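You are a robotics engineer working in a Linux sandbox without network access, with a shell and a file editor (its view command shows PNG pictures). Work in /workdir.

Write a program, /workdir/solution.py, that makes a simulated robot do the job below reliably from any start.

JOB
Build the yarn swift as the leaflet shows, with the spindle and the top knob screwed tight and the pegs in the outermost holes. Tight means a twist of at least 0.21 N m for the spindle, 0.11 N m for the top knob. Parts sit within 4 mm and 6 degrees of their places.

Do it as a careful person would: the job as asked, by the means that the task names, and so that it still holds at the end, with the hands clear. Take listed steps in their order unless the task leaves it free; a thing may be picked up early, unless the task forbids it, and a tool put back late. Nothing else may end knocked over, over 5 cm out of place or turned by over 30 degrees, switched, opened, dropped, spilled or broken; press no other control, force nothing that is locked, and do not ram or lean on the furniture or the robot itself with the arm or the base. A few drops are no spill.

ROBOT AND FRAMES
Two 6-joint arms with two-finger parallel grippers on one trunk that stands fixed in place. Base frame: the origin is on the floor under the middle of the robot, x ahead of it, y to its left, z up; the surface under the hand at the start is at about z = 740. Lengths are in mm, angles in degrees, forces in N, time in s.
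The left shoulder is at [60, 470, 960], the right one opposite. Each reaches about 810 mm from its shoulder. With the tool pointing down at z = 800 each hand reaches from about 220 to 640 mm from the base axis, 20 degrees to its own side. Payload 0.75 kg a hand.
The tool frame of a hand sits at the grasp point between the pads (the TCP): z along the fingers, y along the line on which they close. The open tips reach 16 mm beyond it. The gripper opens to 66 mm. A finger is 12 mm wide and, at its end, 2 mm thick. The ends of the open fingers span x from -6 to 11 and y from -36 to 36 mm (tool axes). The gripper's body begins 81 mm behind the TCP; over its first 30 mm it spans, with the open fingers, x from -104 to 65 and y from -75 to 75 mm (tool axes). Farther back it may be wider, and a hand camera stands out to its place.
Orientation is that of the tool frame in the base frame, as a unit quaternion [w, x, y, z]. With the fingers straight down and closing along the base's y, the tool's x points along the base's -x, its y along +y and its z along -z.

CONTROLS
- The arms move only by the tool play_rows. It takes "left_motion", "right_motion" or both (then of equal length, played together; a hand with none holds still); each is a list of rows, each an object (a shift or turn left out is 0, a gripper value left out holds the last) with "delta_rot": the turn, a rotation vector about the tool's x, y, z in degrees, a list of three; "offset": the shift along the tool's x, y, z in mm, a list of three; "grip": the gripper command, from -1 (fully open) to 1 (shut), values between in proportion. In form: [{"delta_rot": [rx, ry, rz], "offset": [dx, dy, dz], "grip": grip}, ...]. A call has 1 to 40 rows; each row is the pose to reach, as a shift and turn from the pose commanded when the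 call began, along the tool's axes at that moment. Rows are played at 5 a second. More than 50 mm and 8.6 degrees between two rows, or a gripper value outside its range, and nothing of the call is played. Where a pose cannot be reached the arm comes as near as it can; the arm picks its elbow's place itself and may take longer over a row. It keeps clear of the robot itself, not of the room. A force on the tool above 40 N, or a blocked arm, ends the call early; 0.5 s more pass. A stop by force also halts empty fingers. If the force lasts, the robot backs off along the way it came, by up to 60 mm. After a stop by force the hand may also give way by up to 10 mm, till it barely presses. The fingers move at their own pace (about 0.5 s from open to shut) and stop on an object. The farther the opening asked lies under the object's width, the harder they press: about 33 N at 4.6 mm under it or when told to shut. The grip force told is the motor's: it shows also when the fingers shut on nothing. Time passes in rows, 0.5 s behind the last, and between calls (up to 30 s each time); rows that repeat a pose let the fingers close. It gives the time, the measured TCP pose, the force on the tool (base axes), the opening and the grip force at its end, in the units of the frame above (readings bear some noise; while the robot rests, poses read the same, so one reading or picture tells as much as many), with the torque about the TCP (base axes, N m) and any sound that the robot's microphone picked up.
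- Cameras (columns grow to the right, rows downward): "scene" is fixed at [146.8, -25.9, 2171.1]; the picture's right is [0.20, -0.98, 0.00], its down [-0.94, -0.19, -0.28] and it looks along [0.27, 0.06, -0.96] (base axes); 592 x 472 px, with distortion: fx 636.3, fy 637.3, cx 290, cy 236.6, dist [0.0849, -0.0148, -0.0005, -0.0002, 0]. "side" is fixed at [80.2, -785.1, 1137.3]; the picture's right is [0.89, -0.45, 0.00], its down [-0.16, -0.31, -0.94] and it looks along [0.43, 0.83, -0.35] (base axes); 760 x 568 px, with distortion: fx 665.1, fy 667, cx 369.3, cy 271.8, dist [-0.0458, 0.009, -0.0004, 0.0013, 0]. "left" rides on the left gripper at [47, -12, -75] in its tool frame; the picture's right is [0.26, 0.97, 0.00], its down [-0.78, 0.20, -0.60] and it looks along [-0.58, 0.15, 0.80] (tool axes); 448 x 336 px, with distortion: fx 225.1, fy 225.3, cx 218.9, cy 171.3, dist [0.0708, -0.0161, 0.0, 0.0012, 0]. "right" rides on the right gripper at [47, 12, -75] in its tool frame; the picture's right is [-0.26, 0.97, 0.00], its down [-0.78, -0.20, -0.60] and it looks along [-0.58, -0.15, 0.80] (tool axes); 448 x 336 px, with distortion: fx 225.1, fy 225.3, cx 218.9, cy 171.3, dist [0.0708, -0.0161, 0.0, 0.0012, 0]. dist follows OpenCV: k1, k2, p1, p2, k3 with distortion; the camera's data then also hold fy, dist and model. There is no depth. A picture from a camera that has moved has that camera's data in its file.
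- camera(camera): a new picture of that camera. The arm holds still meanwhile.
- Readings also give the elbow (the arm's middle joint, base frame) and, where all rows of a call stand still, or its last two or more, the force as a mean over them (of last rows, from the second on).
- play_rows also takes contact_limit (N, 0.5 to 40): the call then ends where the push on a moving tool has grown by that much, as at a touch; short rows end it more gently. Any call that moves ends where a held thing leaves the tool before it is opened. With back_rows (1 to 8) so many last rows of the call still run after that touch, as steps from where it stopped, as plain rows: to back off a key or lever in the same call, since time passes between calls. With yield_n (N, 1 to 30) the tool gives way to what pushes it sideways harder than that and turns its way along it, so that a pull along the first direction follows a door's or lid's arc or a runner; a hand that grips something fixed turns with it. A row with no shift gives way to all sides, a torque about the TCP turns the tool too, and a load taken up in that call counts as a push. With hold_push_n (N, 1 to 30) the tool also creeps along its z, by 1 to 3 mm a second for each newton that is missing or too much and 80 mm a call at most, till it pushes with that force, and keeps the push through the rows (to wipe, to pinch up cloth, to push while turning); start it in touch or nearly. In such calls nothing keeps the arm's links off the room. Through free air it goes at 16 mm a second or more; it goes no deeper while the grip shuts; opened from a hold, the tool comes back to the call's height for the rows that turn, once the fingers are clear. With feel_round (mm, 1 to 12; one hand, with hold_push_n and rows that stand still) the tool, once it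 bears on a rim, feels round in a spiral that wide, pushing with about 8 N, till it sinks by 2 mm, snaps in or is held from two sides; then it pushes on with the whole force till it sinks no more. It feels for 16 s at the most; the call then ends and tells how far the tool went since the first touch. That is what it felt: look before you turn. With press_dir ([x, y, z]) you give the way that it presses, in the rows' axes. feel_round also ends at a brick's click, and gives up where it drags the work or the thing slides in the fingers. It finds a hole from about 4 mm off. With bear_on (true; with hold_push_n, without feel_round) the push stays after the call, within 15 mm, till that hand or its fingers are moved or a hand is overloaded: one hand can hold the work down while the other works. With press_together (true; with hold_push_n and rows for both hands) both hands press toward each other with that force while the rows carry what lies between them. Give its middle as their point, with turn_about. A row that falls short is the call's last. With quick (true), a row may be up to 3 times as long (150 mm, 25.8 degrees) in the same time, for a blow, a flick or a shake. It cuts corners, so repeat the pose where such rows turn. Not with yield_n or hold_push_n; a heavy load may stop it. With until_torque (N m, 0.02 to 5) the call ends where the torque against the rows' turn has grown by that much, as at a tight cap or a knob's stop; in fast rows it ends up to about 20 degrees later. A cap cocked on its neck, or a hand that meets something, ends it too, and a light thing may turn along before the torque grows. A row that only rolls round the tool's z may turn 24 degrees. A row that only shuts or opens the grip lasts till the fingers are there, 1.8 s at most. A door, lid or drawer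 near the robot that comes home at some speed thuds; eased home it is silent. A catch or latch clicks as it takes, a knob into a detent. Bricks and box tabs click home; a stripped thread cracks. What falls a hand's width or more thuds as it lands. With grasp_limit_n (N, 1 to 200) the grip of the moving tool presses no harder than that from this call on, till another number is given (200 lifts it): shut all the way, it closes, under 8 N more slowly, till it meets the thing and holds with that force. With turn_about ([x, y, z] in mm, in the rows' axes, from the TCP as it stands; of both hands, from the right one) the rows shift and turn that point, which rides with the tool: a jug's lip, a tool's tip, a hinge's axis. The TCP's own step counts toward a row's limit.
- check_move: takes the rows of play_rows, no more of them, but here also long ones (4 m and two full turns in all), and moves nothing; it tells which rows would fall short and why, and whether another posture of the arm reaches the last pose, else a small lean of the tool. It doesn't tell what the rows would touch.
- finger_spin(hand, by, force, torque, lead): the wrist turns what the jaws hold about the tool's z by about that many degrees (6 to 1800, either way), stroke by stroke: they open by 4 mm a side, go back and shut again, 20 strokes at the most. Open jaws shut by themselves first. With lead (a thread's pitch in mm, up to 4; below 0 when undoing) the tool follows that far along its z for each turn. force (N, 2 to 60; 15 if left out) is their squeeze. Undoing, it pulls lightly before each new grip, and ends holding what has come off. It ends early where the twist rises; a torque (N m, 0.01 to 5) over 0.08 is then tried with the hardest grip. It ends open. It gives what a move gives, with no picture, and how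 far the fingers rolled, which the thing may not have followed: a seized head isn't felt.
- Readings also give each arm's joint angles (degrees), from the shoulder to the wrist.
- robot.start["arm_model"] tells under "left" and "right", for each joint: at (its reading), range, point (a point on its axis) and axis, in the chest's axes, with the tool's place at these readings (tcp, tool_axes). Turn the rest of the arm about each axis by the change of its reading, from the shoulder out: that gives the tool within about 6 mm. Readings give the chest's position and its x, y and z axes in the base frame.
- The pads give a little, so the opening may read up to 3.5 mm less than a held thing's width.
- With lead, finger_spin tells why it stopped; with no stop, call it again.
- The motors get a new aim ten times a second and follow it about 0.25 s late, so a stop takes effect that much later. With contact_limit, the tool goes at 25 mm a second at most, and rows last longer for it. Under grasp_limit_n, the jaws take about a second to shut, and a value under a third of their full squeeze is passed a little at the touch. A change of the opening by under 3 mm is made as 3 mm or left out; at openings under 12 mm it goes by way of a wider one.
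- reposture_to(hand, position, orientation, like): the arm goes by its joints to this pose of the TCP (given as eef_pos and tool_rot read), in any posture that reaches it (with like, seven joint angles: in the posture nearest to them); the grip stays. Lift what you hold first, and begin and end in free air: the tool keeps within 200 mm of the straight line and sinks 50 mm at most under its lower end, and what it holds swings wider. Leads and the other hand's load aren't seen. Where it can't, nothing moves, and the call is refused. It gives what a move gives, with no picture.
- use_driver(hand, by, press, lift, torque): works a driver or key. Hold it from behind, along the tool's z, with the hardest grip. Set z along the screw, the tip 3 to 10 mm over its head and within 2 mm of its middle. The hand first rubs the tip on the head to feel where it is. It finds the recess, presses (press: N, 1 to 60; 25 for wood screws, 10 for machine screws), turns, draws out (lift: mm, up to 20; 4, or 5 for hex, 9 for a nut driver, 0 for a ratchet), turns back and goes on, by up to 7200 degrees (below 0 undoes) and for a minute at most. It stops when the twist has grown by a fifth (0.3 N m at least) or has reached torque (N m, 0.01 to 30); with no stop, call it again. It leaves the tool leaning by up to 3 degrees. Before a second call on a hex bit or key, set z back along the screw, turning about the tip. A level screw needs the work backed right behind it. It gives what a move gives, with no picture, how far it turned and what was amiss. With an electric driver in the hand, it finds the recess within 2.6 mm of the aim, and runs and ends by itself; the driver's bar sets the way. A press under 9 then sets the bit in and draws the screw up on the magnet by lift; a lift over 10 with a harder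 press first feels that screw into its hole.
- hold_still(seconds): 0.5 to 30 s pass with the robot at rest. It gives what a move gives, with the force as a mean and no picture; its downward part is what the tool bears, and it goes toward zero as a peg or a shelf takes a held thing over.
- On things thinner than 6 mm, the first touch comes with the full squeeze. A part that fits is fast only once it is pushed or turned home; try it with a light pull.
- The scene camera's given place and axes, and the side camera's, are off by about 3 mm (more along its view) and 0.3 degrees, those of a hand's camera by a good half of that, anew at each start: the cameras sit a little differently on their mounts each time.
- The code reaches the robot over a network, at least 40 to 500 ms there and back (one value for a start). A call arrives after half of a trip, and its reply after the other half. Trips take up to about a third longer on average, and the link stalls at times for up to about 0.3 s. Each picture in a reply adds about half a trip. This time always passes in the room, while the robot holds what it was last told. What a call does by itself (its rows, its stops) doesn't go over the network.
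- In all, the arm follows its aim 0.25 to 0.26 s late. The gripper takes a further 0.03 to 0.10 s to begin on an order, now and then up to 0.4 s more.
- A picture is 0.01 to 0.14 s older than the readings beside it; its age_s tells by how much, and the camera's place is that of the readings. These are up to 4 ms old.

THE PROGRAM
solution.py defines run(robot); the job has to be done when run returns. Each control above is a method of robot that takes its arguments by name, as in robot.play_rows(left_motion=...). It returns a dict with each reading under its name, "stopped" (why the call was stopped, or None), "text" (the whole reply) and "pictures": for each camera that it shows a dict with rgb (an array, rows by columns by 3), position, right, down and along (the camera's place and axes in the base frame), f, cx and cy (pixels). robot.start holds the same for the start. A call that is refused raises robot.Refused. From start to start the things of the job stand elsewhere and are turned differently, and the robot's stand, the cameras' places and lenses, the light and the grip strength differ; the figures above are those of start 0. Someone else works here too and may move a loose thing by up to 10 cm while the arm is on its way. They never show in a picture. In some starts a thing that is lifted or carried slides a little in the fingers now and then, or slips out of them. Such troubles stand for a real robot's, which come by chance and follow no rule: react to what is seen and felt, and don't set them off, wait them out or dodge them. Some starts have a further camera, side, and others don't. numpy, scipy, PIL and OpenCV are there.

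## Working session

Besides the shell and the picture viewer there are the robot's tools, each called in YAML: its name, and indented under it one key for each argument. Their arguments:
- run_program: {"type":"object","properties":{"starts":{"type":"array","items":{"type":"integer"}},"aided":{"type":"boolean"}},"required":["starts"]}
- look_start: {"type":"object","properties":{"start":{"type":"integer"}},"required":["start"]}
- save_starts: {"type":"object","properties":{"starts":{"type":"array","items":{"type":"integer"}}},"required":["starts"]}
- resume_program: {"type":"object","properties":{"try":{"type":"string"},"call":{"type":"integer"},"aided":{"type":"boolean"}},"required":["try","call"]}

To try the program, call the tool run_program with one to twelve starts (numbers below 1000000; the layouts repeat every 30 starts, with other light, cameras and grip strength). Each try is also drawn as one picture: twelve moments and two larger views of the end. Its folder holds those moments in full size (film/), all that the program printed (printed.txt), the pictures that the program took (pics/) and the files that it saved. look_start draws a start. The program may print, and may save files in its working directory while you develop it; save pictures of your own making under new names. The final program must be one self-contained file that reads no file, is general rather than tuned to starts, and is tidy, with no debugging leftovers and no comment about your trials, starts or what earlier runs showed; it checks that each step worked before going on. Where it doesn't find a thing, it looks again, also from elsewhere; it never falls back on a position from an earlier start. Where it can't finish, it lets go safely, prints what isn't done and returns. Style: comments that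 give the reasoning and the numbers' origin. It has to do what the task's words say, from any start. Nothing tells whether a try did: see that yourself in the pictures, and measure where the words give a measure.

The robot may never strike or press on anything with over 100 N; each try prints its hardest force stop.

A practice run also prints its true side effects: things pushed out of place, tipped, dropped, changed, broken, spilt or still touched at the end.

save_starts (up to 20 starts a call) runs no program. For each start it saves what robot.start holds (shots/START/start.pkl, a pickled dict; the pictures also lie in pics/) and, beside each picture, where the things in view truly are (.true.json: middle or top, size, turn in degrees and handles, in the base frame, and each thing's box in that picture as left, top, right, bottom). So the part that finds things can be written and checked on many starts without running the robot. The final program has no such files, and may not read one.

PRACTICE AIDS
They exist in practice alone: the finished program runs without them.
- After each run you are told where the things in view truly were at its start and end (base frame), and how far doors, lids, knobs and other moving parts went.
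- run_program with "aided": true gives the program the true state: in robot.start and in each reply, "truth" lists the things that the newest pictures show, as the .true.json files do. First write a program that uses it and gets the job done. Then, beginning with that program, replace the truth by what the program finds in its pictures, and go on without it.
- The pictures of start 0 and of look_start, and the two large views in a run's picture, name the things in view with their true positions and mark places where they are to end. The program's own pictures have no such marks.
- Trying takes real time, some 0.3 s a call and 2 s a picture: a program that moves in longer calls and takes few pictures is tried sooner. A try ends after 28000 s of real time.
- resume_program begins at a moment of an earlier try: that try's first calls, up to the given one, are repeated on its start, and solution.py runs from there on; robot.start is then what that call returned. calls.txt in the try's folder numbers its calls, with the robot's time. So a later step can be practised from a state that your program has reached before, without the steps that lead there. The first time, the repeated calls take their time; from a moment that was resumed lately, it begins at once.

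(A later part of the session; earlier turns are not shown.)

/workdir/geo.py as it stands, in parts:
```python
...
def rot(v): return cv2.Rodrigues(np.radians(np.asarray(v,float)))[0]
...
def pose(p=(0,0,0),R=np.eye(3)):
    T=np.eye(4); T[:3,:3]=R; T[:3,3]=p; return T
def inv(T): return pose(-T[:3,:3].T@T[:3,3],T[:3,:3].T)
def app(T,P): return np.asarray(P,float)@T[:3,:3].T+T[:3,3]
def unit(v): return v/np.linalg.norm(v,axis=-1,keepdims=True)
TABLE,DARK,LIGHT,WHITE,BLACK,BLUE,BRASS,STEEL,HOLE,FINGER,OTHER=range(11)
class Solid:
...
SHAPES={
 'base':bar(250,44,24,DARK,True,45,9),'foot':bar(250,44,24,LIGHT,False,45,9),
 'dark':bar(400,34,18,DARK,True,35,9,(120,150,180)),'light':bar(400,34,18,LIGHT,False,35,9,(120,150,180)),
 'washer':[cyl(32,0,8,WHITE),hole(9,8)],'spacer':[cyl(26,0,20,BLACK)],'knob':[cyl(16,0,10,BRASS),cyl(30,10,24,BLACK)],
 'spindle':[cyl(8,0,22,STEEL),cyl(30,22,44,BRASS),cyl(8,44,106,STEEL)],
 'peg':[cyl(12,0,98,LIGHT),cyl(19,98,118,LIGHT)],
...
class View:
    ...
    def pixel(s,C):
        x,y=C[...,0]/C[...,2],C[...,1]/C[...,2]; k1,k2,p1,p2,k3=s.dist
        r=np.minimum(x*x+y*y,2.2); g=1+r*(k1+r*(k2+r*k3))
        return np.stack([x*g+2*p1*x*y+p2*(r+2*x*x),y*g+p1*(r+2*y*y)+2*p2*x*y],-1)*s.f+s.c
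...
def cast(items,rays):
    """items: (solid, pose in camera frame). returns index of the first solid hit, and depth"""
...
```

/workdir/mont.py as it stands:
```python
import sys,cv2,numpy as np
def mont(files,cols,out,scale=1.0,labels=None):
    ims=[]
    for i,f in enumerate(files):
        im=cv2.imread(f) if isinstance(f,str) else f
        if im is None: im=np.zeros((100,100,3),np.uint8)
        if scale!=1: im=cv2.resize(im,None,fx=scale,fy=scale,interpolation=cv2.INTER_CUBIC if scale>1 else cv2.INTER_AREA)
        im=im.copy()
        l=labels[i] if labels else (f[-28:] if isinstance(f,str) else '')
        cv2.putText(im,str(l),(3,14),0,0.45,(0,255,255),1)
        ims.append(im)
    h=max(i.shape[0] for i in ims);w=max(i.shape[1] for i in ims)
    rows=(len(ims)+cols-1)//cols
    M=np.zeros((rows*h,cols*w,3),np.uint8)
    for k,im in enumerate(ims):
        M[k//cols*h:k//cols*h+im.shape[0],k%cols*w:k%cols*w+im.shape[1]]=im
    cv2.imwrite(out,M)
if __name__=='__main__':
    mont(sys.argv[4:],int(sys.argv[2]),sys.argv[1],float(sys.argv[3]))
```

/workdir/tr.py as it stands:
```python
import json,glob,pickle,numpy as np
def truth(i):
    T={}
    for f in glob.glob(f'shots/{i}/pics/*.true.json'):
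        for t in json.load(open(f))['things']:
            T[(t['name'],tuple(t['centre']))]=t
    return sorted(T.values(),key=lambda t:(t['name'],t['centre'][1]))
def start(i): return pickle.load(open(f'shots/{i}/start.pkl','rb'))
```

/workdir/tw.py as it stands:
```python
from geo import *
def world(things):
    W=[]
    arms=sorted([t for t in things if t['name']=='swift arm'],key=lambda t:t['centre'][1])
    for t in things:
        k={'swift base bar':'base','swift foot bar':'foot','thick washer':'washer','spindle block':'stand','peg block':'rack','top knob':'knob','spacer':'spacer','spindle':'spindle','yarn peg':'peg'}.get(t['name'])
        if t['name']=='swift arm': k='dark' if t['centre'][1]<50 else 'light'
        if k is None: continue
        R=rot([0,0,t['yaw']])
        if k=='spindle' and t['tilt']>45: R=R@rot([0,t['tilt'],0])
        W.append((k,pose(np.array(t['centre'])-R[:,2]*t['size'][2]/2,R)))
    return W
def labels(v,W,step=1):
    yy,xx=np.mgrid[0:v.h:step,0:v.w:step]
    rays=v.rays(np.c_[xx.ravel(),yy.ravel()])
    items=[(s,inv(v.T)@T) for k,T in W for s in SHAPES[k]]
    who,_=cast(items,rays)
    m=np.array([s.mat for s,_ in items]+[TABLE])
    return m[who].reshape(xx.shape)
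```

View /workdir/v/a.png

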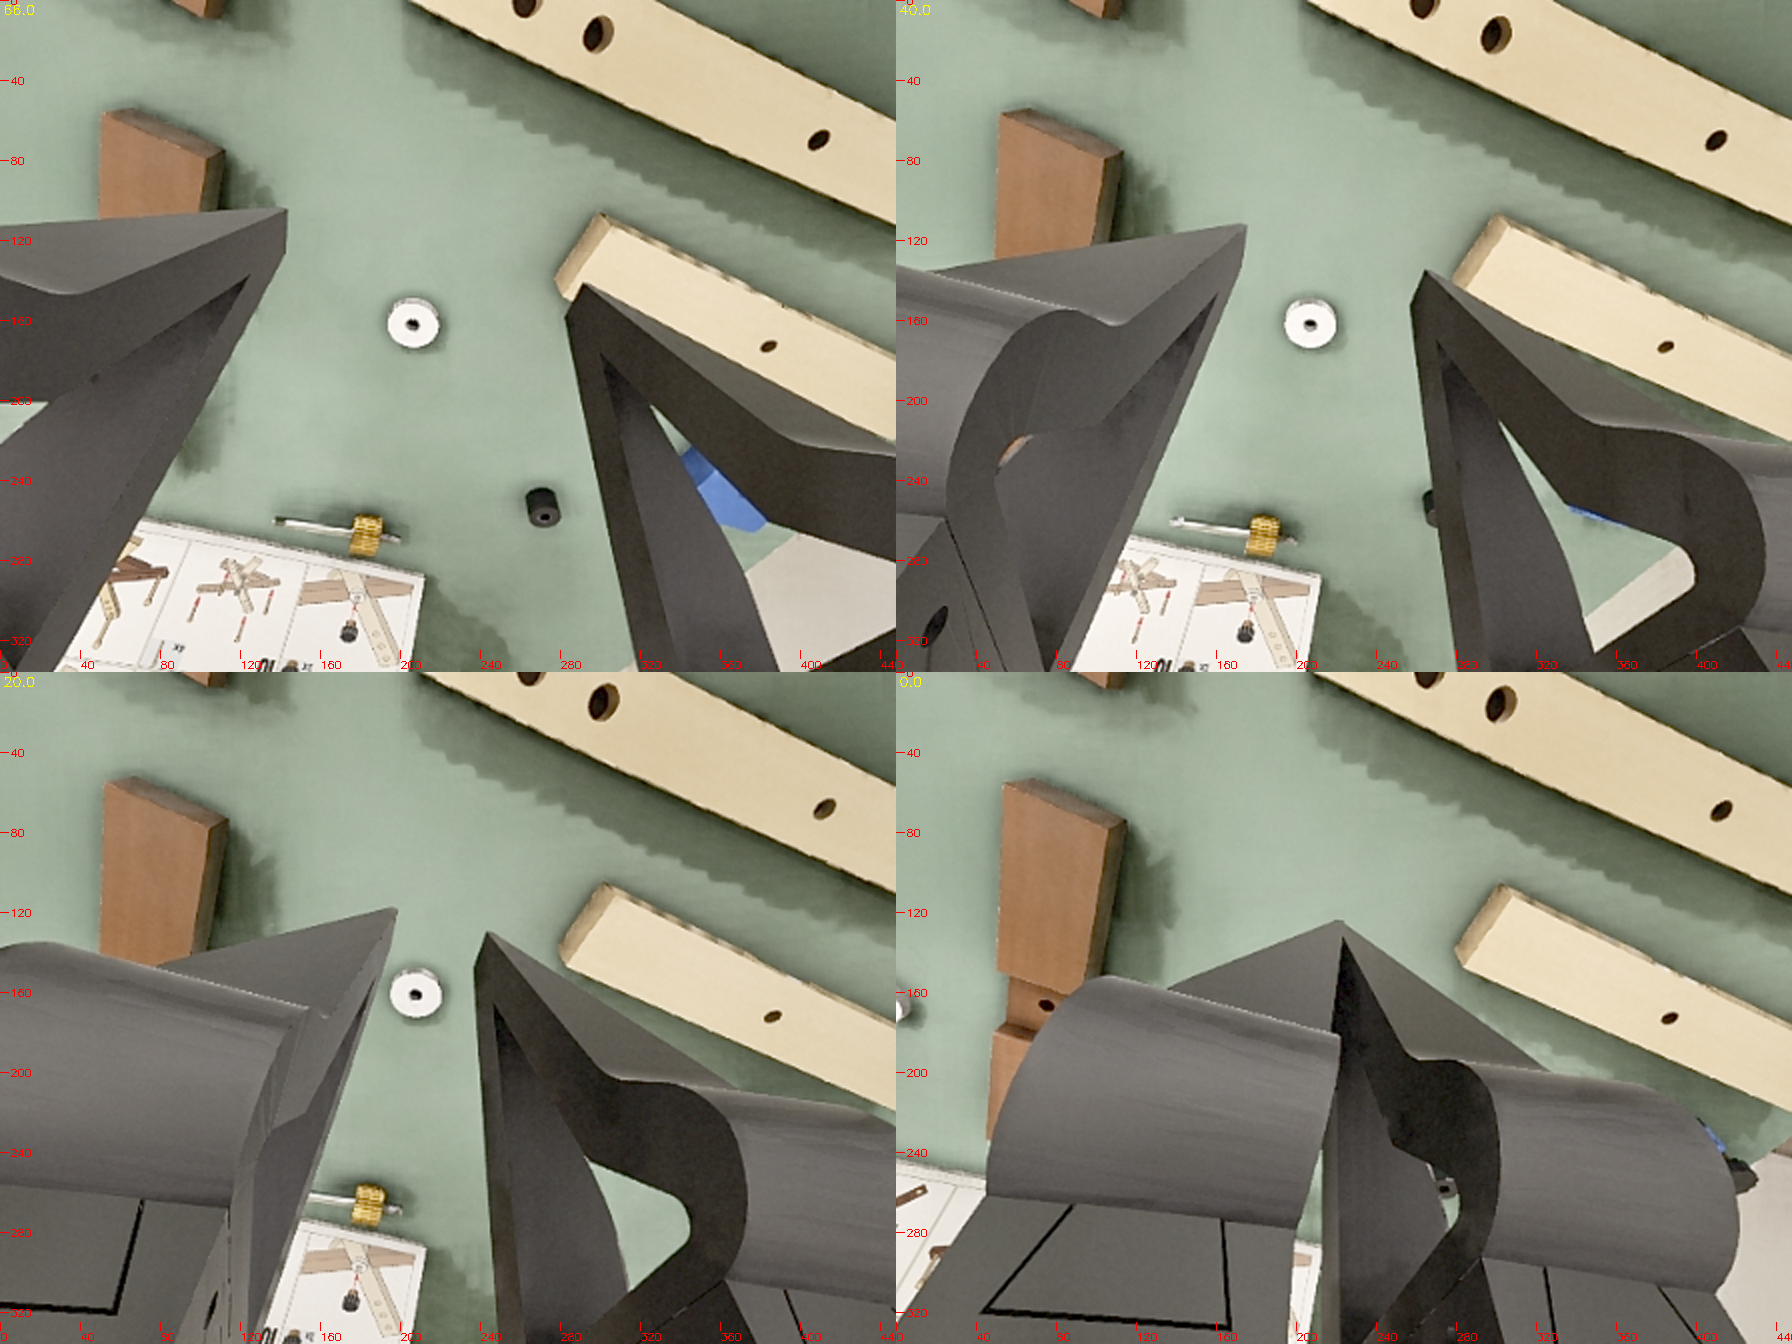

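```bash
cd /workdir; cat > fitter.py <<'E'
from geo import *
# ratio to the table's colour, range of shading, tolerance
PALETTE={TABLE:((1,1,1),.15,1.5,.035),DARK:((.92,.48,.34),.3,1.5,.06),LIGHT:((1.9,1.45,1.3),.45,1.35,.04),WHITE:((2.05,1.8,2.15),.5,1.3,.03),
 BLACK:((.3,.25,.28),0,1.8,.05),BLUE:((.42,.56,1.3),.25,1.5,.08),BRASS:((1.25,.75,.28),.3,1.9,.07)}
def table_colour(rgb):
    im=cv2.blur(rgb,(5,5))[::3,::3].reshape(-1,3).astype(float)
    g=(im[:,1]>im[:,0]*1.06)&(im[:,1]>im[:,2]*1.02)&(im[:,1]>60)&(im[:,2]>.65*im[:,1])
    if g.sum()<100: return np.array([118.,142,118])
    im=im[g]; return np.median(im[im[:,1]>=np.percentile(im[:,1],40)],0)
def classify(rgb):
    tab=table_colour(rgb); c=cv2.GaussianBlur(rgb.astype(np.float32),(0,0),.6)
    P=np.zeros((11,)+rgb.shape[:2],np.float32)
    for k,(ratio,lo,hi,tol) in PALETTE.items():
        m=(tab*ratio).astype(np.float32); s=np.clip(c@m/(m@m),lo,hi)
        d=c-np.minimum(s[...,None]*m,255); sig=2.5+tol*s*np.linalg.norm(m)
        P[k]=(1+(d*d).sum(-1)/sig**2/4)**-3/(tol*20)**2
    P[OTHER]=.002
    P/=P.sum(0)
    P[FINGER]=P[BLACK]; P[STEEL]=np.clip(1-P[TABLE]-P[LIGHT]-P[DARK]-P[BLUE]-P[BRASS],0,1)
    return P
class Thing:
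    def __init__(s,kind,T,sigma=None,held=False,solids=None):
        s.kind,s.T,s.held=kind,T,held; s.solids=solids or SHAPES[kind]
        s.sigma=None if sigma is None else np.array(sigma,float)
        V=np.vstack([x.V for x in s.solids]); s.mid=(V.min(0)+V.max(0))/2
    @property
    def centre(s): return app(s.T,s.mid)
def outline(v,things,spacing=4.):
    C=inv(v.T); items=[];own=[]
    for i,t in enumerate(things):
        for s in t.solids: items.append((s,C@t.T)); own.append(i)
    A=[];B=[];W=[];M=[]
    for j,(s,T) in enumerate(items):
        if getattr(s,'mask',False): continue
        eye=-T[:3,:3].T@T[:3,3]; front=s.N@eye+s.D>0
        E=s.E[front[s.E[:,2]]!=front[s.E[:,3]]]; V=app(T,s.V)
        A.append(V[E[:,0]]);B.append(V[E[:,1]]);W.append(np.full(len(E),j)); M.append(np.tile(app(T,s.c),(len(E),1)))
    A,B,W,M=map(np.concatenate,(A,B,W,M))
    k=np.maximum(A[:,2],B[:,2])>16; A,B,W,M=A[k],B[k],W[k],M[k]
    for X,Y in((A,B),(B,A)):
        k=X[:,2]<15; X[k]+=(Y[k]-X[k])*((15-X[k,2])/(Y[k,2]-X[k,2]))[:,None]
    L=np.linalg.norm(A[:,:2]/A[:,2:]-B[:,:2]/B[:,2:],axis=1)*v.f[0]
    n=np.where(L>.3,np.ceil(L/spacing),0).astype(int); e=np.repeat(np.arange(len(n)),n)
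    u=(np.arange(len(e))-np.repeat(np.cumsum(n)-n,n)+.5)/n[e]
    u=u*A[e,2]/(u*A[e,2]+(1-u)*B[e,2]); P=A[e]+(B[e]-A[e])*u[:,None]
    uv=v.pixel(P); k=(uv>3).all(1)&(uv[:,0]<v.w-4)&(uv[:,1]<v.h-4)
    P,e,uv=P[k],e[k],uv[k]
    out=unit(np.cross(A[e],B[e])); out*=-np.sign((out*M[e]).sum(1))[:,None]
    step=out*(P[:,2:]/v.f[0])
    rays=np.vstack([P-.7*step,P+1.*step,P+2.5*step]); who,_=cast(items,rays/rays[:,2:]); who=who.reshape(3,-1)
    mats=np.array([s.mat for s,_ in items]+[TABLE]); mi=mats[W[e]]; mo=mats[who[1]]
    k=(who[0]==W[e])&(mi!=mo)&(mo==mats[who[2]])&(mo!=FINGER)&~((mi==FINGER)&(mo==BLACK))
    P,e,uv,mi,mo,step=P[k],e[k],uv[k],mi[k],mo[k],step[k]
    t=unit(v.pixel(P+unit(B[e]-A[e])*.01)-uv); nrm=np.c_[t[:,1],-t[:,0]]
    nrm*=np.sign((nrm*(v.pixel(P+step)-uv)).sum(1))[:,None]
    g=np.stack([((v.pixel(P+d*.01)-uv)*nrm).sum(1)*100 for d in np.eye(3)],1)
    return dict(P=app(v.T,P),uv=uv,n=nrm,g=g@v.T[:3,:3].T,inner=mi,outer=mo,own=np.array(own)[W[e]],solid=W[e],share=(L/np.maximum(n,1))[e]/spacing)
def sample(im,uv): return cv2.remap(im,uv[...,0].astype(np.float32),uv[...,1].astype(np.float32),cv2.INTER_LINEAR,borderMode=cv2.BORDER_REPLICATE)
def region(v,o,uv):
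    """likelihood of being inside, along given pixels (n x m x 2)"""
    p=np.zeros(uv.shape[:2],np.float32)
    for mi,mo in set(zip(o['inner'],o['outer'])):
        k=(o['inner']==mi)&(o['outer']==mo)
        if mi==HOLE:
            g=sample(v.grey,uv[k]); top=np.percentile(g,80,axis=1)[:,None]+1
            p[k]=np.clip((.85-g/top)/.35,0,1)
        else: p[k]=sample(v.P[mi],uv[k])
    return p
def measure(v,o,reach):
    ts=np.arange(-reach-3,reach+3.01,.5); uv=o['uv'][:,None]+o['n'][:,None]*ts[None,:,None]
    tan=np.c_[o['n'][:,1],-o['n'][:,0]][:,None]
    col=(sample(v.img,uv+tan*.8)+sample(v.img,uv-tan*.8))/2
    p=region(v,o,uv); m=len(ts)-12
    side=lambda a: sum(p[:,a+i:a+i+m] for i in range(5))/5
    fit=side(0)*(1-side(8))
    grad=np.linalg.norm(col[:,7:7+m]-col[:,5:5+m],axis=2); t=ts[6:6+m]
    score=fit*np.sqrt(grad)/(1+(t/reach)**2)
    b=score.argmax(1); r=np.arange(len(b))
    a,c=col[r,b+2],col[r,b+10]; d=c-a; n2=(d*d).sum(1)+1e-6
    f=np.stack([((col[r,b+2+i]-a)*d).sum(1)/n2 for i in range(9)],1)
    df=np.maximum(np.diff(f,axis=1),0)**2
    e=t[b]+(df@(np.arange(8)*.5-1.75))/(df.sum(1)+1e-9)
    return e,np.clip((fit[r,b]-.15)/.4,0,1)*np.clip((np.sqrt(n2)-6)/20,0,1)
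def prepare(v):
    if not hasattr(v,'P'):
        v.P=classify(v.rgb); v.img=v.rgb.astype(np.float32); v.grey=v.img.mean(2)
def nudge(T,x,about):
    R=rot(x[3:]); return pose(about+x[:3]-R@about,R)@T
def best_shift(v,o,k,reach):
    d=np.arange(-reach,reach+1,2.); D=np.stack(np.meshgrid(d,d),-1).reshape(-1,2)
    k=np.nonzero(k&(o['inner']!=HOLE))[0]
    if not len(k): return np.zeros(2)
    q={a:b[k] for a,b in o.items()}
    s=region(v,q,(q['uv']-2.5*q['n'])[:,None]+D)*(1-region(v,q,(q['uv']+2.5*q['n'])[:,None]+D))
    return D[((q['share']@s)/(1+.3*(D*D).sum(1)/reach**2)).argmax()]
def fit(v,things,sigma,pivot,search=30,reaches=(12,8,5,3,3)):
    prepare(v)
    free=[i for i,t in enumerate(things) if t.sigma is not None]
    sig=np.concatenate([sigma]+[things[i].sigma for i in free])+1e-4; x=np.zeros(len(sig))
    held=np.array([t.held for t in things]); cam0=v.T; T0=[t.T for t in things]; c0=[t.centre for t in things]
    for it,reach in enumerate(((None,) if search else ())+tuple(reaches)):
        o=outline(v,things)
        if not len(o['uv']): return None
        loose=~held[o['own']]
        if reach is None:
            e=(o['n']@best_shift(v,o,loose,search))*loose; w=np.ones(len(e)); reach=50
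        else: e,w=measure(v,o,reach)
        J=np.zeros((len(e),len(x)))
        lever=lambda c: np.c_[o['g'],np.radians(np.cross(o['P']-c,o['g']))]
        J[:,:6]=-lever(pivot+x[:3])*loose[:,None]
        for j,i in enumerate(free): J[:,6*j+6:6*j+12]=lever(things[i].centre)*(o['own']==i)[:,None]
        dx=np.zeros(len(x))
        for c in(1,.5,.3,.2):
            r=e-J@dx; ww=w*o['share']/(1+(r/max(.6,c*reach))**2)**2
            H=J.T@(J*ww[:,None])+np.diag(sig**-2.)
            dx=np.linalg.solve(H,J.T@(ww*e)-x/sig**2)
        x+=dx; r=e-J@dx
        M=nudge(np.eye(4),x[:6],pivot); v.T=M@cam0
        for i,t in enumerate(things):
            T=T0[i]
            if i in free: j=free.index(i); T=nudge(T,x[6*j+6:6*j+12],c0[i])
            t.T=M@T if t.held else T
    good=(np.abs(r)<1.2)*w*o['share']
    for i,t in enumerate(things):
        k=o['own']==i; t.seen=good[k].sum(); t.expected=o['share'][k].sum()
    return dict(x=x,cov=np.linalg.inv(H),o=o,r=r,w=w,M=M,J=J,ww=ww)
def draw(v,res,scale=2,gamma=.7):
    im=((v.rgb[...,::-1]/255.)**gamma*255).astype(np.uint8); im=cv2.resize(im,None,fx=scale,fy=scale,interpolation=cv2.INTER_CUBIC)
    if res:
        o=res['o']
        for p,r,w in zip(o['uv'],res['r'],res['w']):
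            cv2.circle(im,tuple(np.round(((p+.5)*scale-.5)*16).astype(int)),14,(0,255,0) if abs(r)<1.2 and w>.3 else (0,0,255) if w>.3 else (255,0,255),-1,cv2.LINE_AA,4)
    return im
E
cat > fingfit.py <<'E'
import pickle
from fitter import *
from scipy.optimize import least_squares
np.set_printoptions(precision=2,suppress=True,linewidth=200)
def finger(p,sg):
    xt0,xt1,zt,ut,xb0,xb1,ub,ui=p[:8]; kx,kz,kr,ku0,ku1=p[8:13]
    V=[(x,sg*u,zt) for x in(xt0,xt1) for u in(0,ut)]+[(x,sg*u,-60) for x in(xb0,xb1) for u in(ui,ub)]
    a=np.arange(12)*np.pi/6
    K=[(kx+kr*np.cos(t),sg*u,kz+kr*np.sin(t)) for t in a for u in(ku0,ku1)]+[(x,sg*u,-80) for x in(0,kx+kr) for u in(ku0,ku1)]
    return [Solid(V,FINGER),Solid(K,FINGER)]
if __name__=='__main__':
  data=[]
  for st in (0,12):
    L=pickle.load(open(f'runs/005_start{st}/log.pkl','rb'))
    for i in list(range(1,8))+list(range(47,54)):
        c,r,p,cmd=L[i]; v=View(p['pictures'][c]); prepare(v); sg=1 if c=='left' else -1
        R=np.array([[.2562*sg,.9666,0],[0,0,0],[-.577,.1529*sg,.8023]]); R[1]=np.cross(R[2],R[0]); v.T=pose([47.2,-12.5*sg,-75],unit(R).T)
        data.append((v,r[c+'_grip_width'],(st!=0)*2+(c=='right')))
  from mont import mont
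  T0=[d[0].T for d in data]
  def model(p,j):
    v,w,k=data[j]; v.T=nudge(T0[j],np.r_[p[13+3*k:16+3*k],0,0,0],np.zeros(3))
    return [Thing('f',pose([0,sg*w/2,0]),held=True,solids=finger(p,sg)) for sg in(1,-1)]
  p=np.r_[-6,6,16,2,-14,20,22,0, 22,-52,12,0,26,np.zeros(12)]
  # soft mask fit
  def mask(p,j):
    th=model(p,j); v=data[j][0]; im=np.zeros((v.h*4,v.w*4),np.uint8)
    for t in th:
        for s in t.solids:
            u=np.linspace(0,1,12)[:,None,None]; P=(s.V[s.E[:,0]]*u+s.V[s.E[:,1]]*(1-u)).reshape(-1,3)
            C=app(inv(v.T)@t.T,P); C=C[C[:,2]>5]
            cv2.fillConvexPoly(im,cv2.convexHull(np.round(((v.pixel(C)+.5)*4-.5)*16).astype(np.int32)),255,8,4)
    return cv2.resize(im,(v.w,v.h),interpolation=cv2.INTER_AREA)/255.
  obs=[]
  for v,w,k in data:
    m=(v.P[BLACK]>.5).astype(np.uint8); n,lab,stt,_=cv2.connectedComponentsWithStats(m); m=(stt[lab,4]>3000)&(lab>0)
    obs.append(m.astype(float))
  def res(p):
    return np.concatenate([cv2.GaussianBlur(mask(p,j)-obs[j],(0,0),2)[90:210:2,::2].ravel()*.2 for j in range(0,len(data),2)]+[p[13:]/1.5*3,[(p[2]-16)*30,(p[0]+6)*5,p[7]*3,(p[3]-2)*3]])
  for it in range(14):
    r=res(p); J=np.stack([(res(p+d*.3)-res(p-d*.3))/.6 for d in np.eye(len(p))],1)
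    p=p-np.linalg.solve(J.T@J+np.eye(len(p))*.3,J.T@r); print(round(r@r,1),p)
  ims=[]
  for j in (0,2,4,6,7,11):
    v=data[j][0]; im=draw(v,None,1,.5); m=mask(p,j)>.5; e=m^(cv2.erode(m.astype(np.uint8),np.ones((3,3)))>0); im[e]=(0,0,255); ims.append(im)
  mont(ims,3,'v/a.png',1.3)
E
time python3 fingfit.py | tail -3
```

```text
1268.7 [ -5.95   5.16  16.     2.     4.29  22.61  25.52   0.65  25.43 -39.13   0.74   3.67  31.07  -0.55   0.47  -0.34  -0.97  -0.19  -0.32   0.39   0.49   0.2    0.76  -0.22   0.48]
1411.0 [ -5.95   5.11  16.     2.     4.77  22.48  25.94   0.64  25.71 -37.87  -0.84   3.49  31.73  -0.56   0.47  -0.36  -0.98  -0.21  -0.35   0.39   0.51   0.21   0.78  -0.21   0.48]
1589.4 [ -5.95   5.11  16.     1.99   5.25  22.26  26.49   0.63  25.69 -37.07   0.21   3.66  31.82  -0.54   0.44  -0.35  -0.97  -0.2   -0.34   0.4    0.49   0.21   0.78  -0.2    0.51]
real	0m37.434s
user	0m40.759s
sys	0m3.138s
```

View /workdir/v/a.png

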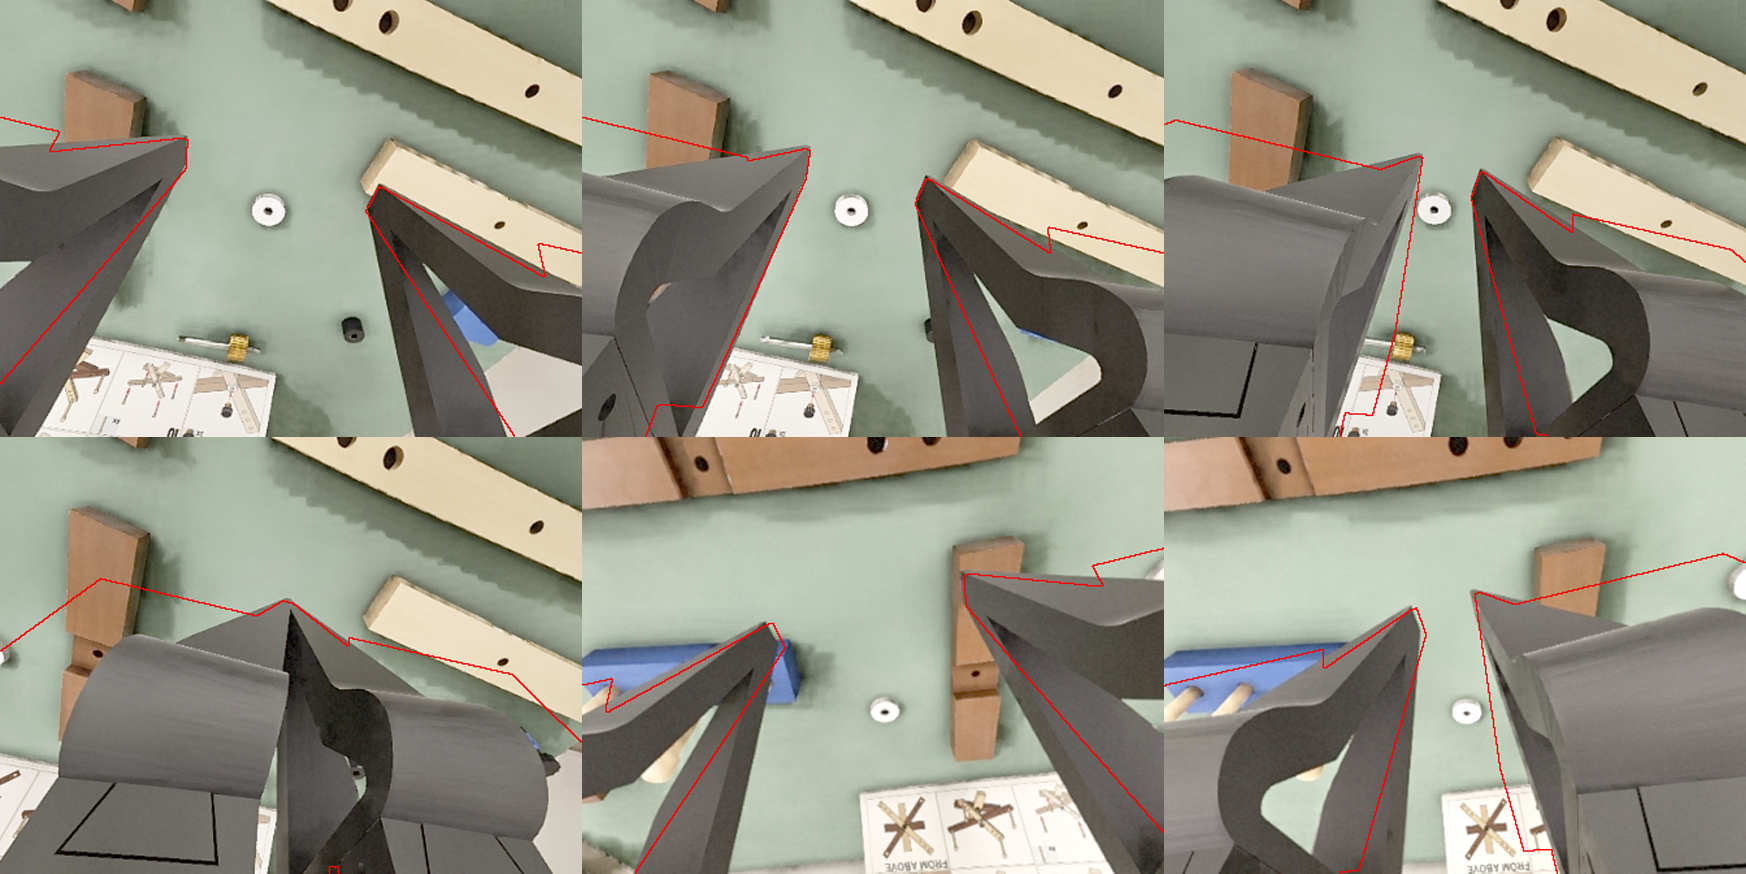

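```bash
cd /workdir; cat > t1.py <<'E'
import pickle
from fitter import *
np.set_printoptions(precision=1,suppress=True,linewidth=200)
L=pickle.load(open(f'runs/005_start0/log.pkl','rb'))
v=View(L[1][2]['pictures']['left']); sg=1
R=np.array([[.2562*sg,.9666,0],[0,0,0],[-.577,.1529*sg,.8023]]); R[1]=np.cross(R[2],R[0]); v.T=pose([47.2,-12.5*sg,-75],unit(R).T)
def onp(uv,y):
    d=v.rays([uv])[0]@v.T[:3,:3].T; o=v.T[:3,3]; return o+d*(y-o[1])/d[1]
for w,pts in ((66,[(143,104.5),(143,126),(25,335),(38,146)]),(-66,[(292,142),(283,158),(320,335),(400,222),(447,228)]),(-40,[(264,135),(257,152),(278,335),(342,212),(385,216),(420,240),(435,280),(422,314)]),(-20,[(243,130),(237,147),(248,335),(310,203),(340,208),(365,230),(373,265),(363,305)]),(0,[(223,132),(260,193),(283,194),(298,215),(302,250),(293,293)])):
    print(w,*[onp(p,-w/2) for p in pts])
# knuckle ends: same (x,z) line, outer y
def tri(a,wa,b,wb,s):
    o=v.T[:3,3]; da,db=v.rays([a,b])@v.T[:3,:3].T
    oa=o-[0,s*wa/2,0]; ob=o-[0,s*wb/2,0]
    t=np.linalg.lstsq(np.c_[da,-db],ob-oa,rcond=None)[0]; return oa+da*t[0],ob+db*t[1]
print(tri((104,152),0,(14,135),20,-1))
print(tri((221,181),0,(153,168),20,-1))
print(tri((46,261),0,(1,252),9.9,-1))
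# outer upper edge: plane through camera for several openings
for s,w,a,b in ((-1,66,(140,104.5),(0,113)),(-1,40,(172,112),(22,135)),(-1,20,(195,118),(80,145)),(-1,0,(219,124),(136,158)),(1,66,(295,142),(447,222)),(1,0,(223,124),(328,198))):
    o=v.T[:3,3]-[0,s*w/2,0]; da,db=v.rays([a,b])@v.T[:3,:3].T; n=unit(np.cross(da,db)); n[1]*=s; o[1]*=s
    globals().setdefault('A',[]).append((n,n@o))
for z in (16,0,-20,-40,-60):
    M=np.array([n[:2] for n,d in A]); y=np.array([d-n[2]*z for n,d in A]); x=np.linalg.lstsq(M,y,rcond=None)[0]; print(z,x,M@x-y)
E
python3 t1.py
```

```text
66 [  8.3 -33.   12.3] [ -2.2 -33.   14.5] [ -7.5 -33.  -58.7] [ 24.3 -33.  -46.3]
-66 [ 6.1 33.  16.5] [-3.2 33.  17. ] [-17.2  33.  -50.4] [ 20.8  33.  -42.5] [ 26.4  33.  -48.4]
-40 [ 5.4 20.  18.4] [-3.7 20.  17.9] [-16.2  20.  -52. ] [ 20.6  20.  -42.9] [ 27.2  20.  -49.6] [ 28.9  20.  -55.3] [ 27.   20.  -59.7] [ 22.8  20.  -61.8]
-20 [ 5.2 10.  18.9] [-3.9 10.  18.6] [-11.5  10.  -54.4] [ 24.1  10.  -46.5] [ 28.9  10.  -52.1] [ 30.3  10.  -57. ] [ 28.7  10.  -60.5] [ 24.7  10.  -62.9]
0 [6.6 0.  9.1] [ 25.5   0.  -48.3] [ 30.9   0.  -54.2] [ 32.1   0.  -58.7] [ 30.9   0.  -62. ] [ 27.4   0.  -64.3]
(array([ 28.1, -22.9, -49.6]), array([ 27.9, -22.9, -49.7]))
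(array([ 26.7,  -6.7, -48.8]), array([ 26.6,  -6.7, -48.9]))
(array([ 16.8, -26.3, -58.6]), array([ 17. , -26.3, -58.2]))
16 [6.4 2. ] [ 0.1 -0.2 -0.2  0.1  0.  -0.3]
0 [9.9 8.5] [ 0.  -0.1 -0.3  0.1 -0.  -0.2]
-20 [14.2 16.8] [-0.  -0.1 -0.4  0.2 -0.  -0.2]
-40 [18.4 25. ] [-0.1  0.  -0.4  0.2 -0.1 -0.2]
-60 [22.7 33.2] [-0.1  0.1 -0.5  0.2 -0.1 -0.2]
```

```bash
cd /workdir; python3 - <<'E'
import re
s=open('fingfit.py').read()
s=s.replace("p=np.r_[-6,6,16,2,-14,20,22,0, 22,-52,12,0,26,np.zeros(12)]","p=np.r_[-5,6.4,16,2,-12,22.7,33,4, 21,-56,9,5,23,np.zeros(12)]")
s=s.replace("+[(x,sg*u,-80) for x in(0,kx+kr) for u in(ku0,ku1)]","+[(x,sg*u,-72) for x in(0,20) for u in(ku0,ku1)]")
s=s.replace("m=(v.P[BLACK]>.5).astype(np.uint8); n,lab,stt,_=cv2.connectedComponentsWithStats(m); m=(stt[lab,4]>3000)&(lab>0)",
 "m=((v.grey<75)&(v.P[TABLE]+v.P[DARK]+v.P[BLUE]<.6)).astype(np.uint8); n,lab,stt,_=cv2.connectedComponentsWithStats(m); m=((stt[lab,4]>3000)&(lab>0)).astype(np.uint8); cs,_=cv2.findContours(m,cv2.RETR_EXTERNAL,cv2.CHAIN_APPROX_NONE); cv2.drawContours(m,cs,-1,1,-1)")
s=s.replace("[90:210:2,::2]","[90:260:2,::2]").replace("(p[0]+6)*5,p[7]*3,(p[3]-2)*3]","(p[0]+p[1])*1,(p[3]-2)*3],(p[8:13]-[21,-56,9,5,23])*3")
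s=s.replace("np.eye(len(p))*.3,J.T@r)","np.eye(len(p))*3,J.T@r)*.7")
s=s.replace("def res(p):\n    return np.concatenate([cv2.GaussianBlur(mask(p,j)-obs[j],(0,0),2)[90:260:2,::2].ravel()*.2","def res(p):\n    return np.concatenate([(cv2.GaussianBlur(mask(p,j)-obs[j],(0,0),1.5)*band[j])[90:260:2,::2].ravel()*.4")
s=s.replace("  for it in range(14):\n","  for it in range(12):\n    band=[(lambda m:(m>.02)&(m<.98))(cv2.GaussianBlur(mask(p,j),(0,0),3)) for j in range(len(data))]\n")
open('fingfit.py','w').write(s)
E
time python3 fingfit.py | tail -3
```

```text
431.9 [ -3.24   6.52  16.     2.34 -20.71  24.36  28.2    5.97  20.72 -54.98   9.18   5.91  22.18   0.53   0.93  -0.43  -0.94   0.11   1.04   0.2    0.55  -1.14   0.36   0.1   -1.4 ]
429.6 [ -3.12   6.49  16.     2.37 -21.26  24.45  27.91   6.08  20.71 -54.95   9.15   6.    22.18   0.52   0.94  -0.45  -0.98   0.11   1.06   0.19   0.56  -1.19   0.38   0.12  -1.52]
427.4 [ -3.     6.43  16.     2.41 -21.8   24.52  27.62   6.18  20.69 -54.93   9.12   6.07  22.17   0.49   0.94  -0.47  -1.03   0.11   1.09   0.17   0.57  -1.23   0.38   0.15  -1.6 ]
real	0m33.912s
user	0m36.247s
sys	0m3.346s
```

View /workdir/v/a.png

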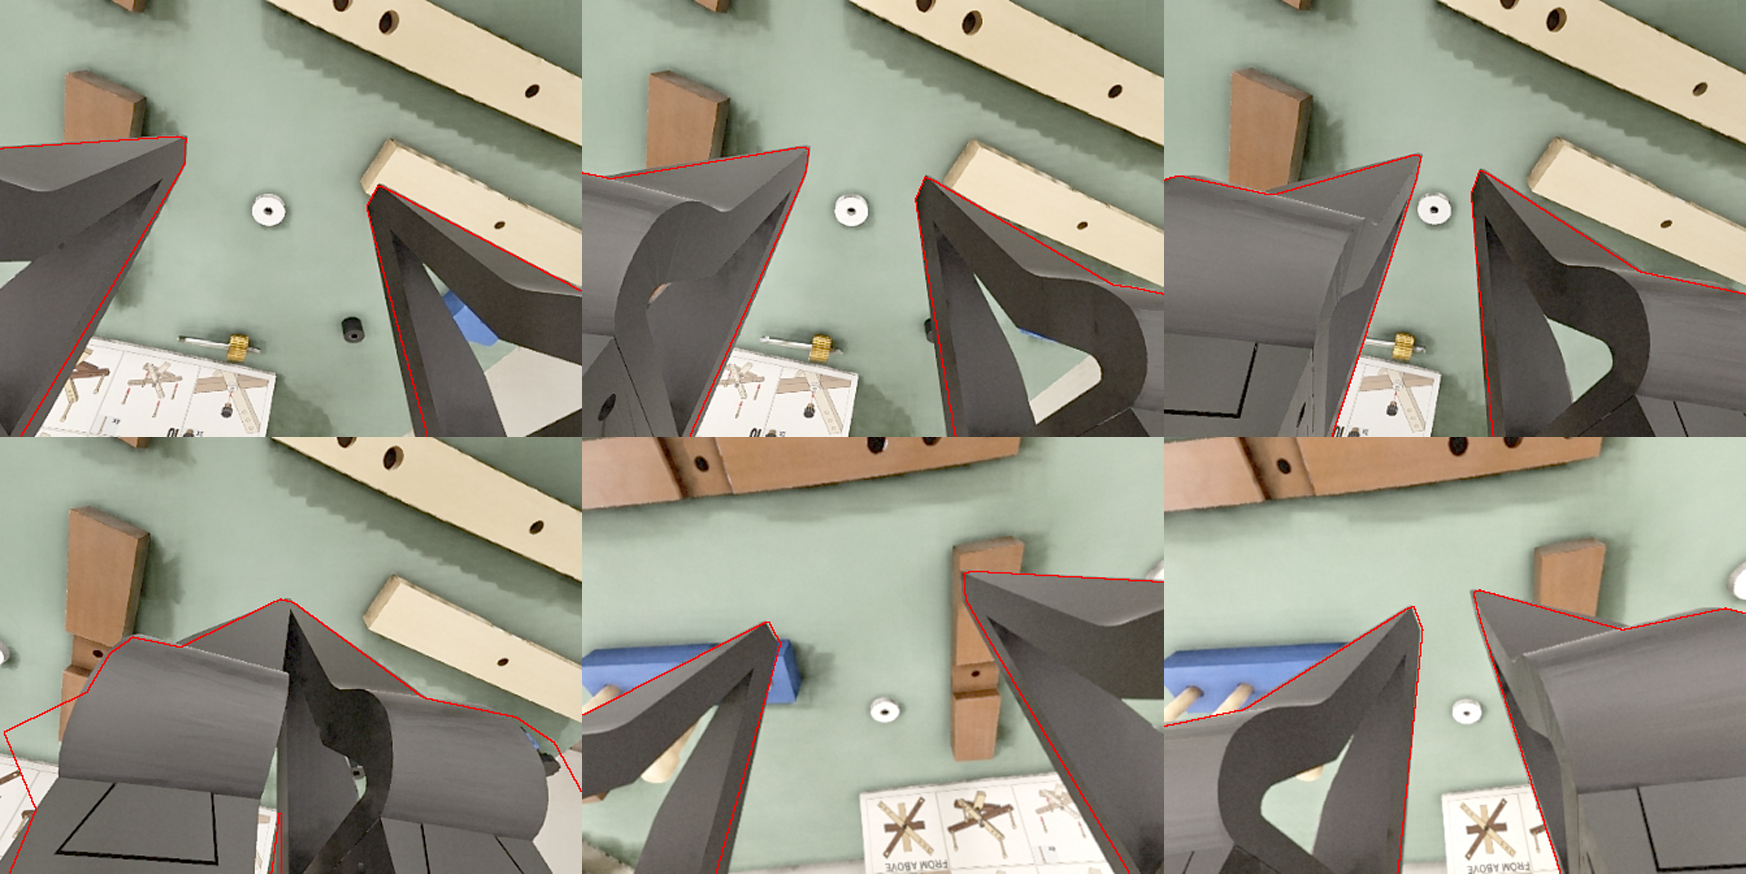

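```bash
cd /workdir; cat >> fitter.py <<'E'
def finger(sg):
    blade=Solid([(x,sg*u,16) for x in(-3.2,6.5) for u in(0,2.3)]+[(x,sg*u,-60) for x in(-20,24) for u in(5,28.5)],FINGER)
    a=np.arange(12)*np.pi/6
    kn=Solid([(20.7+9.2*np.cos(t),sg*u,-55+9.2*np.sin(t)) for t in a for u in(5.5,22.5)]+[(x,sg*u,-72) for x in(0,20) for u in(5.5,22.5)],FINGER); kn.mask=True
    return [blade,kn]
FING={1:finger(1),-1:finger(-1)}
def mount(c):
    sg=1 if c=='left' else -1
    R=np.array([[.2562*sg,.9666,0],[0,0,0],[-.577,.1529*sg,.8023]]); R[1]=np.cross(R[2],R[0]); u,_,w=np.linalg.svd(R.T); return pose([47.2,-12.5*sg,-75],u@w)
def fingers(tool,w): return [Thing('finger',tool@pose([0,sg*w/2,0]),held=True,solids=FING[sg]) for sg in(1,-1)]
E
cat > pnp.py <<'E'
import pickle,sys,time
from fitter import *
from tw import world
from tr import *
from mont import mont
np.set_printoptions(precision=1,suppress=True,linewidth=200)
st=int(sys.argv[1])
L=pickle.load(open(f'runs/005_start{st}/log.pkl','rb')); W=world(truth(st))
out=[];ims=[]
for i,(c,r,p,cmd) in enumerate(L):
    if c=='scene': continue
    v=View(p['pictures'][c]); tool=v.T@inv(mount(c)); t0=time.time()
    th=[Thing(k,T.copy(),[.5,.5,0,0,0,.4]) for k,T in W]+fingers(tool,r[c+'_grip_width'])
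    res=fit(v,th,[8,8,8,4,4,4],tool[:3,3],search=36)
    seen=sum(t.seen for t in th[:-2]); ex=sum(t.expected for t in th[:-2])
    out.append((i,c,r[c+'_joint angles'],tool,res['x'][:6],seen/ex,np.sqrt(np.diag(res['cov']))[:6]))
    if len(sys.argv)>2: print(i,c[0],res['x'][:6],'%.2f'%(seen/ex),int(seen),np.array(r[c+'_joint angles'])[[0,1,3,4,5,6]].round())
    if i in(1,22,30,50,70,80): ims.append(draw(v,res,1.5))
print(time.time()-t0)
pickle.dump(out,open(f'pnp{st}.pkl','wb')); mont(ims,3,'v/a.png')
E
python3 pnp.py 0 v | sed -n '1,2p;8,46p;93p'
```

```text
1 l [-2.3  2.   1.2 -1.   3.1  5. ] 0.79 236 [49. 29. 77.  0. 74. 49.]
2 l [-2.5  2.7  1.3 -1.2  3.   5. ] 0.77 244 [49. 29. 76.  0. 74. 49.]
8 l [-2.4  2.2  1.2 -1.1  3.   5. ] 0.75 227 [49. 30. 76.  0. 75. 49.]
9 l [-2.2  2.   1.3 -1.   3.1  5.1] 0.77 228 [49. 31. 76.  0. 74. 49.]
10 l [-2.   2.3  1.3 -1.1  3.1  5. ] 0.78 237 [49. 29. 77.  0. 74. 50.]
11 l [-2.5  2.2  1.3 -1.   3.1  5. ] 0.76 231 [49. 29. 77.  0. 74. 49.]
12 l [-2.2  1.9  1.1 -0.9  3.1  5.1] 0.78 234 [49. 31. 76.  0. 74. 50.]
13 l [-2.3  2.   1.2 -1.   3.2  5. ] 0.79 230 [49. 29. 76.  0. 74. 50.]
14 l [-1.2  0.5  1.2 -0.6  3.4  5.2] 0.76 239 [49. 30. 77.  0. 74. 50.]
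15 l [-1.7  1.9  1.3 -0.9  3.1  5.1] 0.78 237 [49. 30. 76.  0. 74. 49.]
16 l [-1.7  1.4  1.2 -0.9  3.2  5.1] 0.76 229 [49. 30. 76.  0. 74. 49.]
17 l [-2.4  2.3  1.2 -1.1  3.1  5. ] 0.77 225 [49. 29. 77.  0. 74. 49.]
18 l [-2.6  2.2  1.3 -1.   3.   5.1] 0.77 230 [49. 31. 75.  0. 74. 49.]
19 l [-2.2  1.9  1.3 -1.   3.1  5.1] 0.78 230 [49. 31. 75.  0. 75. 49.]
20 l [-1.9  1.6  1.  -0.9  3.2  5.1] 0.79 240 [50. 29. 77. -0. 74. 50.]
21 l [ 3.3  2.5 -4.7 -1.7  2.9  5.4] 0.49 73 [41. 56. 42.  1. 66. 92.]
22 l [ 0.8 -1.7  1.2 -1.2  2.9  6. ] 0.70 243 [ 26.   9. 108.   1.  63.  -9.]
23 l [-2.8  3.3  1.8 -1.4  3.   5.6] 0.76 332 [ 47.  11. 106.   0.  63.  33.]
24 l [ 1.   6.6  2.2 -2.1  4.   3.8] 0.78 94 [44. 56. 40.  0. 66. 17.]
25 l [ 4.1  1.6  2.2 -0.8  4.4  6.2] 0.64 288 [ 28.  13. 116.   1.  51. -30.]
26 l [-2.6 -0.1  1.4 -1.5  2.7  6.1] 0.95 320 [ 41.  12. 112.   0.  57.  97.]
27 l [ 1.8  6.8  1.3 -2.5  3.5  4.2] 0.73 118 [ 43.  55.  40.  -0.  56. -13.]
28 l [ 1.8 -1.7  1.7 -1.4  1.8  6.3] 0.52 280 [ 12.   5. 122.   1.  54. -70.]
29 l [-3.2 -0.7  1.4 -2.2  2.3  6.1] 0.93 281 [ 30.   0. 124.   1.  56.  76.]
30 l [ 3.4  7.9  1.4 -2.6  4.1  4.1] 0.81 215 [ 49.  56.  37.  -0.  65. -41.]
31 l [-1.1  1.7  1.  -2.7  1.4  6. ] 0.73 281 [ 13.  12. 109.   1.  59. -46.]
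32 l [-3.1  0.5  1.1 -1.7  2.4  6.1] 0.91 336 [ 34.   9. 115.   1.  56.  55.]
33 l [-2.2  5.8  1.5 -2.6  3.3  3.8] 0.73 135 [45. 51. 41.  0. 72. 70.]
34 l [ 0.3  1.3  0.5 -1.1  1.4  6.2] 0.57 284 [ 17.  10. 121.   1.  49. -71.]
35 l [-2.8  1.5  0.8 -2.5  1.9  5.7] 0.85 373 [ 25.   0. 119.   1.  62.  -0.]
36 l [ 5.1 11.5 -1.9 -3.6  4.6  2.9] 0.91 75 [52. 59. 40.  1. 30. 67.]
37 l [-2.2  1.9  1.  -2.1  2.   5.9] 0.93 220 [26. 24. 98.  1. 58. 28.]
38 l [-1.9  2.4  1.2 -2.2  1.8  6.4] 0.81 411 [ 23.   7. 127.   1.  46.  -1.]
39 l [ 0.9  0.9  3.3  0.  -1.7 -2.1] 0.49 30 [ 45.  58.  39.   0.  42. -50.]
40 l [-2.7 -0.5  0.3 -3.   1.4  5.6] 0.79 189 [ 11.  10. 107.   1.  63.  52.]
41 l [-1.7  2.8  1.2 -1.7  2.5  5.8] 0.71 341 [ 42.   8. 110.   0.  62. -23.]
42 l [0. 0. 0. 0. 0. 0.] nan 0 [ 49.  62.  36.   1.  20. -25.]
43 l [-0.2  2.5  1.4 -2.4  2.2  5.8] 0.69 300 [ 28.  13. 106.   1.  62. -43.]
44 l [2.6 1.4 1.1 0.1 4.9 6.1] 0.55 237 [ 50.  15. 110.   0.  54.  16.]
45 l [ 0.1  5.3  0.7 -2.2  3.9  4.2] 0.82 209 [47. 55. 40.  0. 65. 63.]
46 l [-2.5  1.9  1.2 -2.6  2.   5.3] 0.91 247 [ 24.  14. 100.   1.  66.  25.]
0.12087631225585938/workdir/pnp.py:16: RuntimeWarning: invalid value encountered in scalar divide
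  out.append((i,c,r[c+'_joint angles'],tool,res['x'][:6],seen/ex,np.sqrt(np.diag(res['cov']))[:6]))
/workdir/pnp.py:17: RuntimeWarning: invalid value encountered in scalar divide
  if len(sys.argv)>2: print(i,c[0],res['x'][:6],'%.2f'%(seen/ex),int(seen),np.array(r[c+'_joint angles'])[[0,1,3,4,5,6]].round())
```

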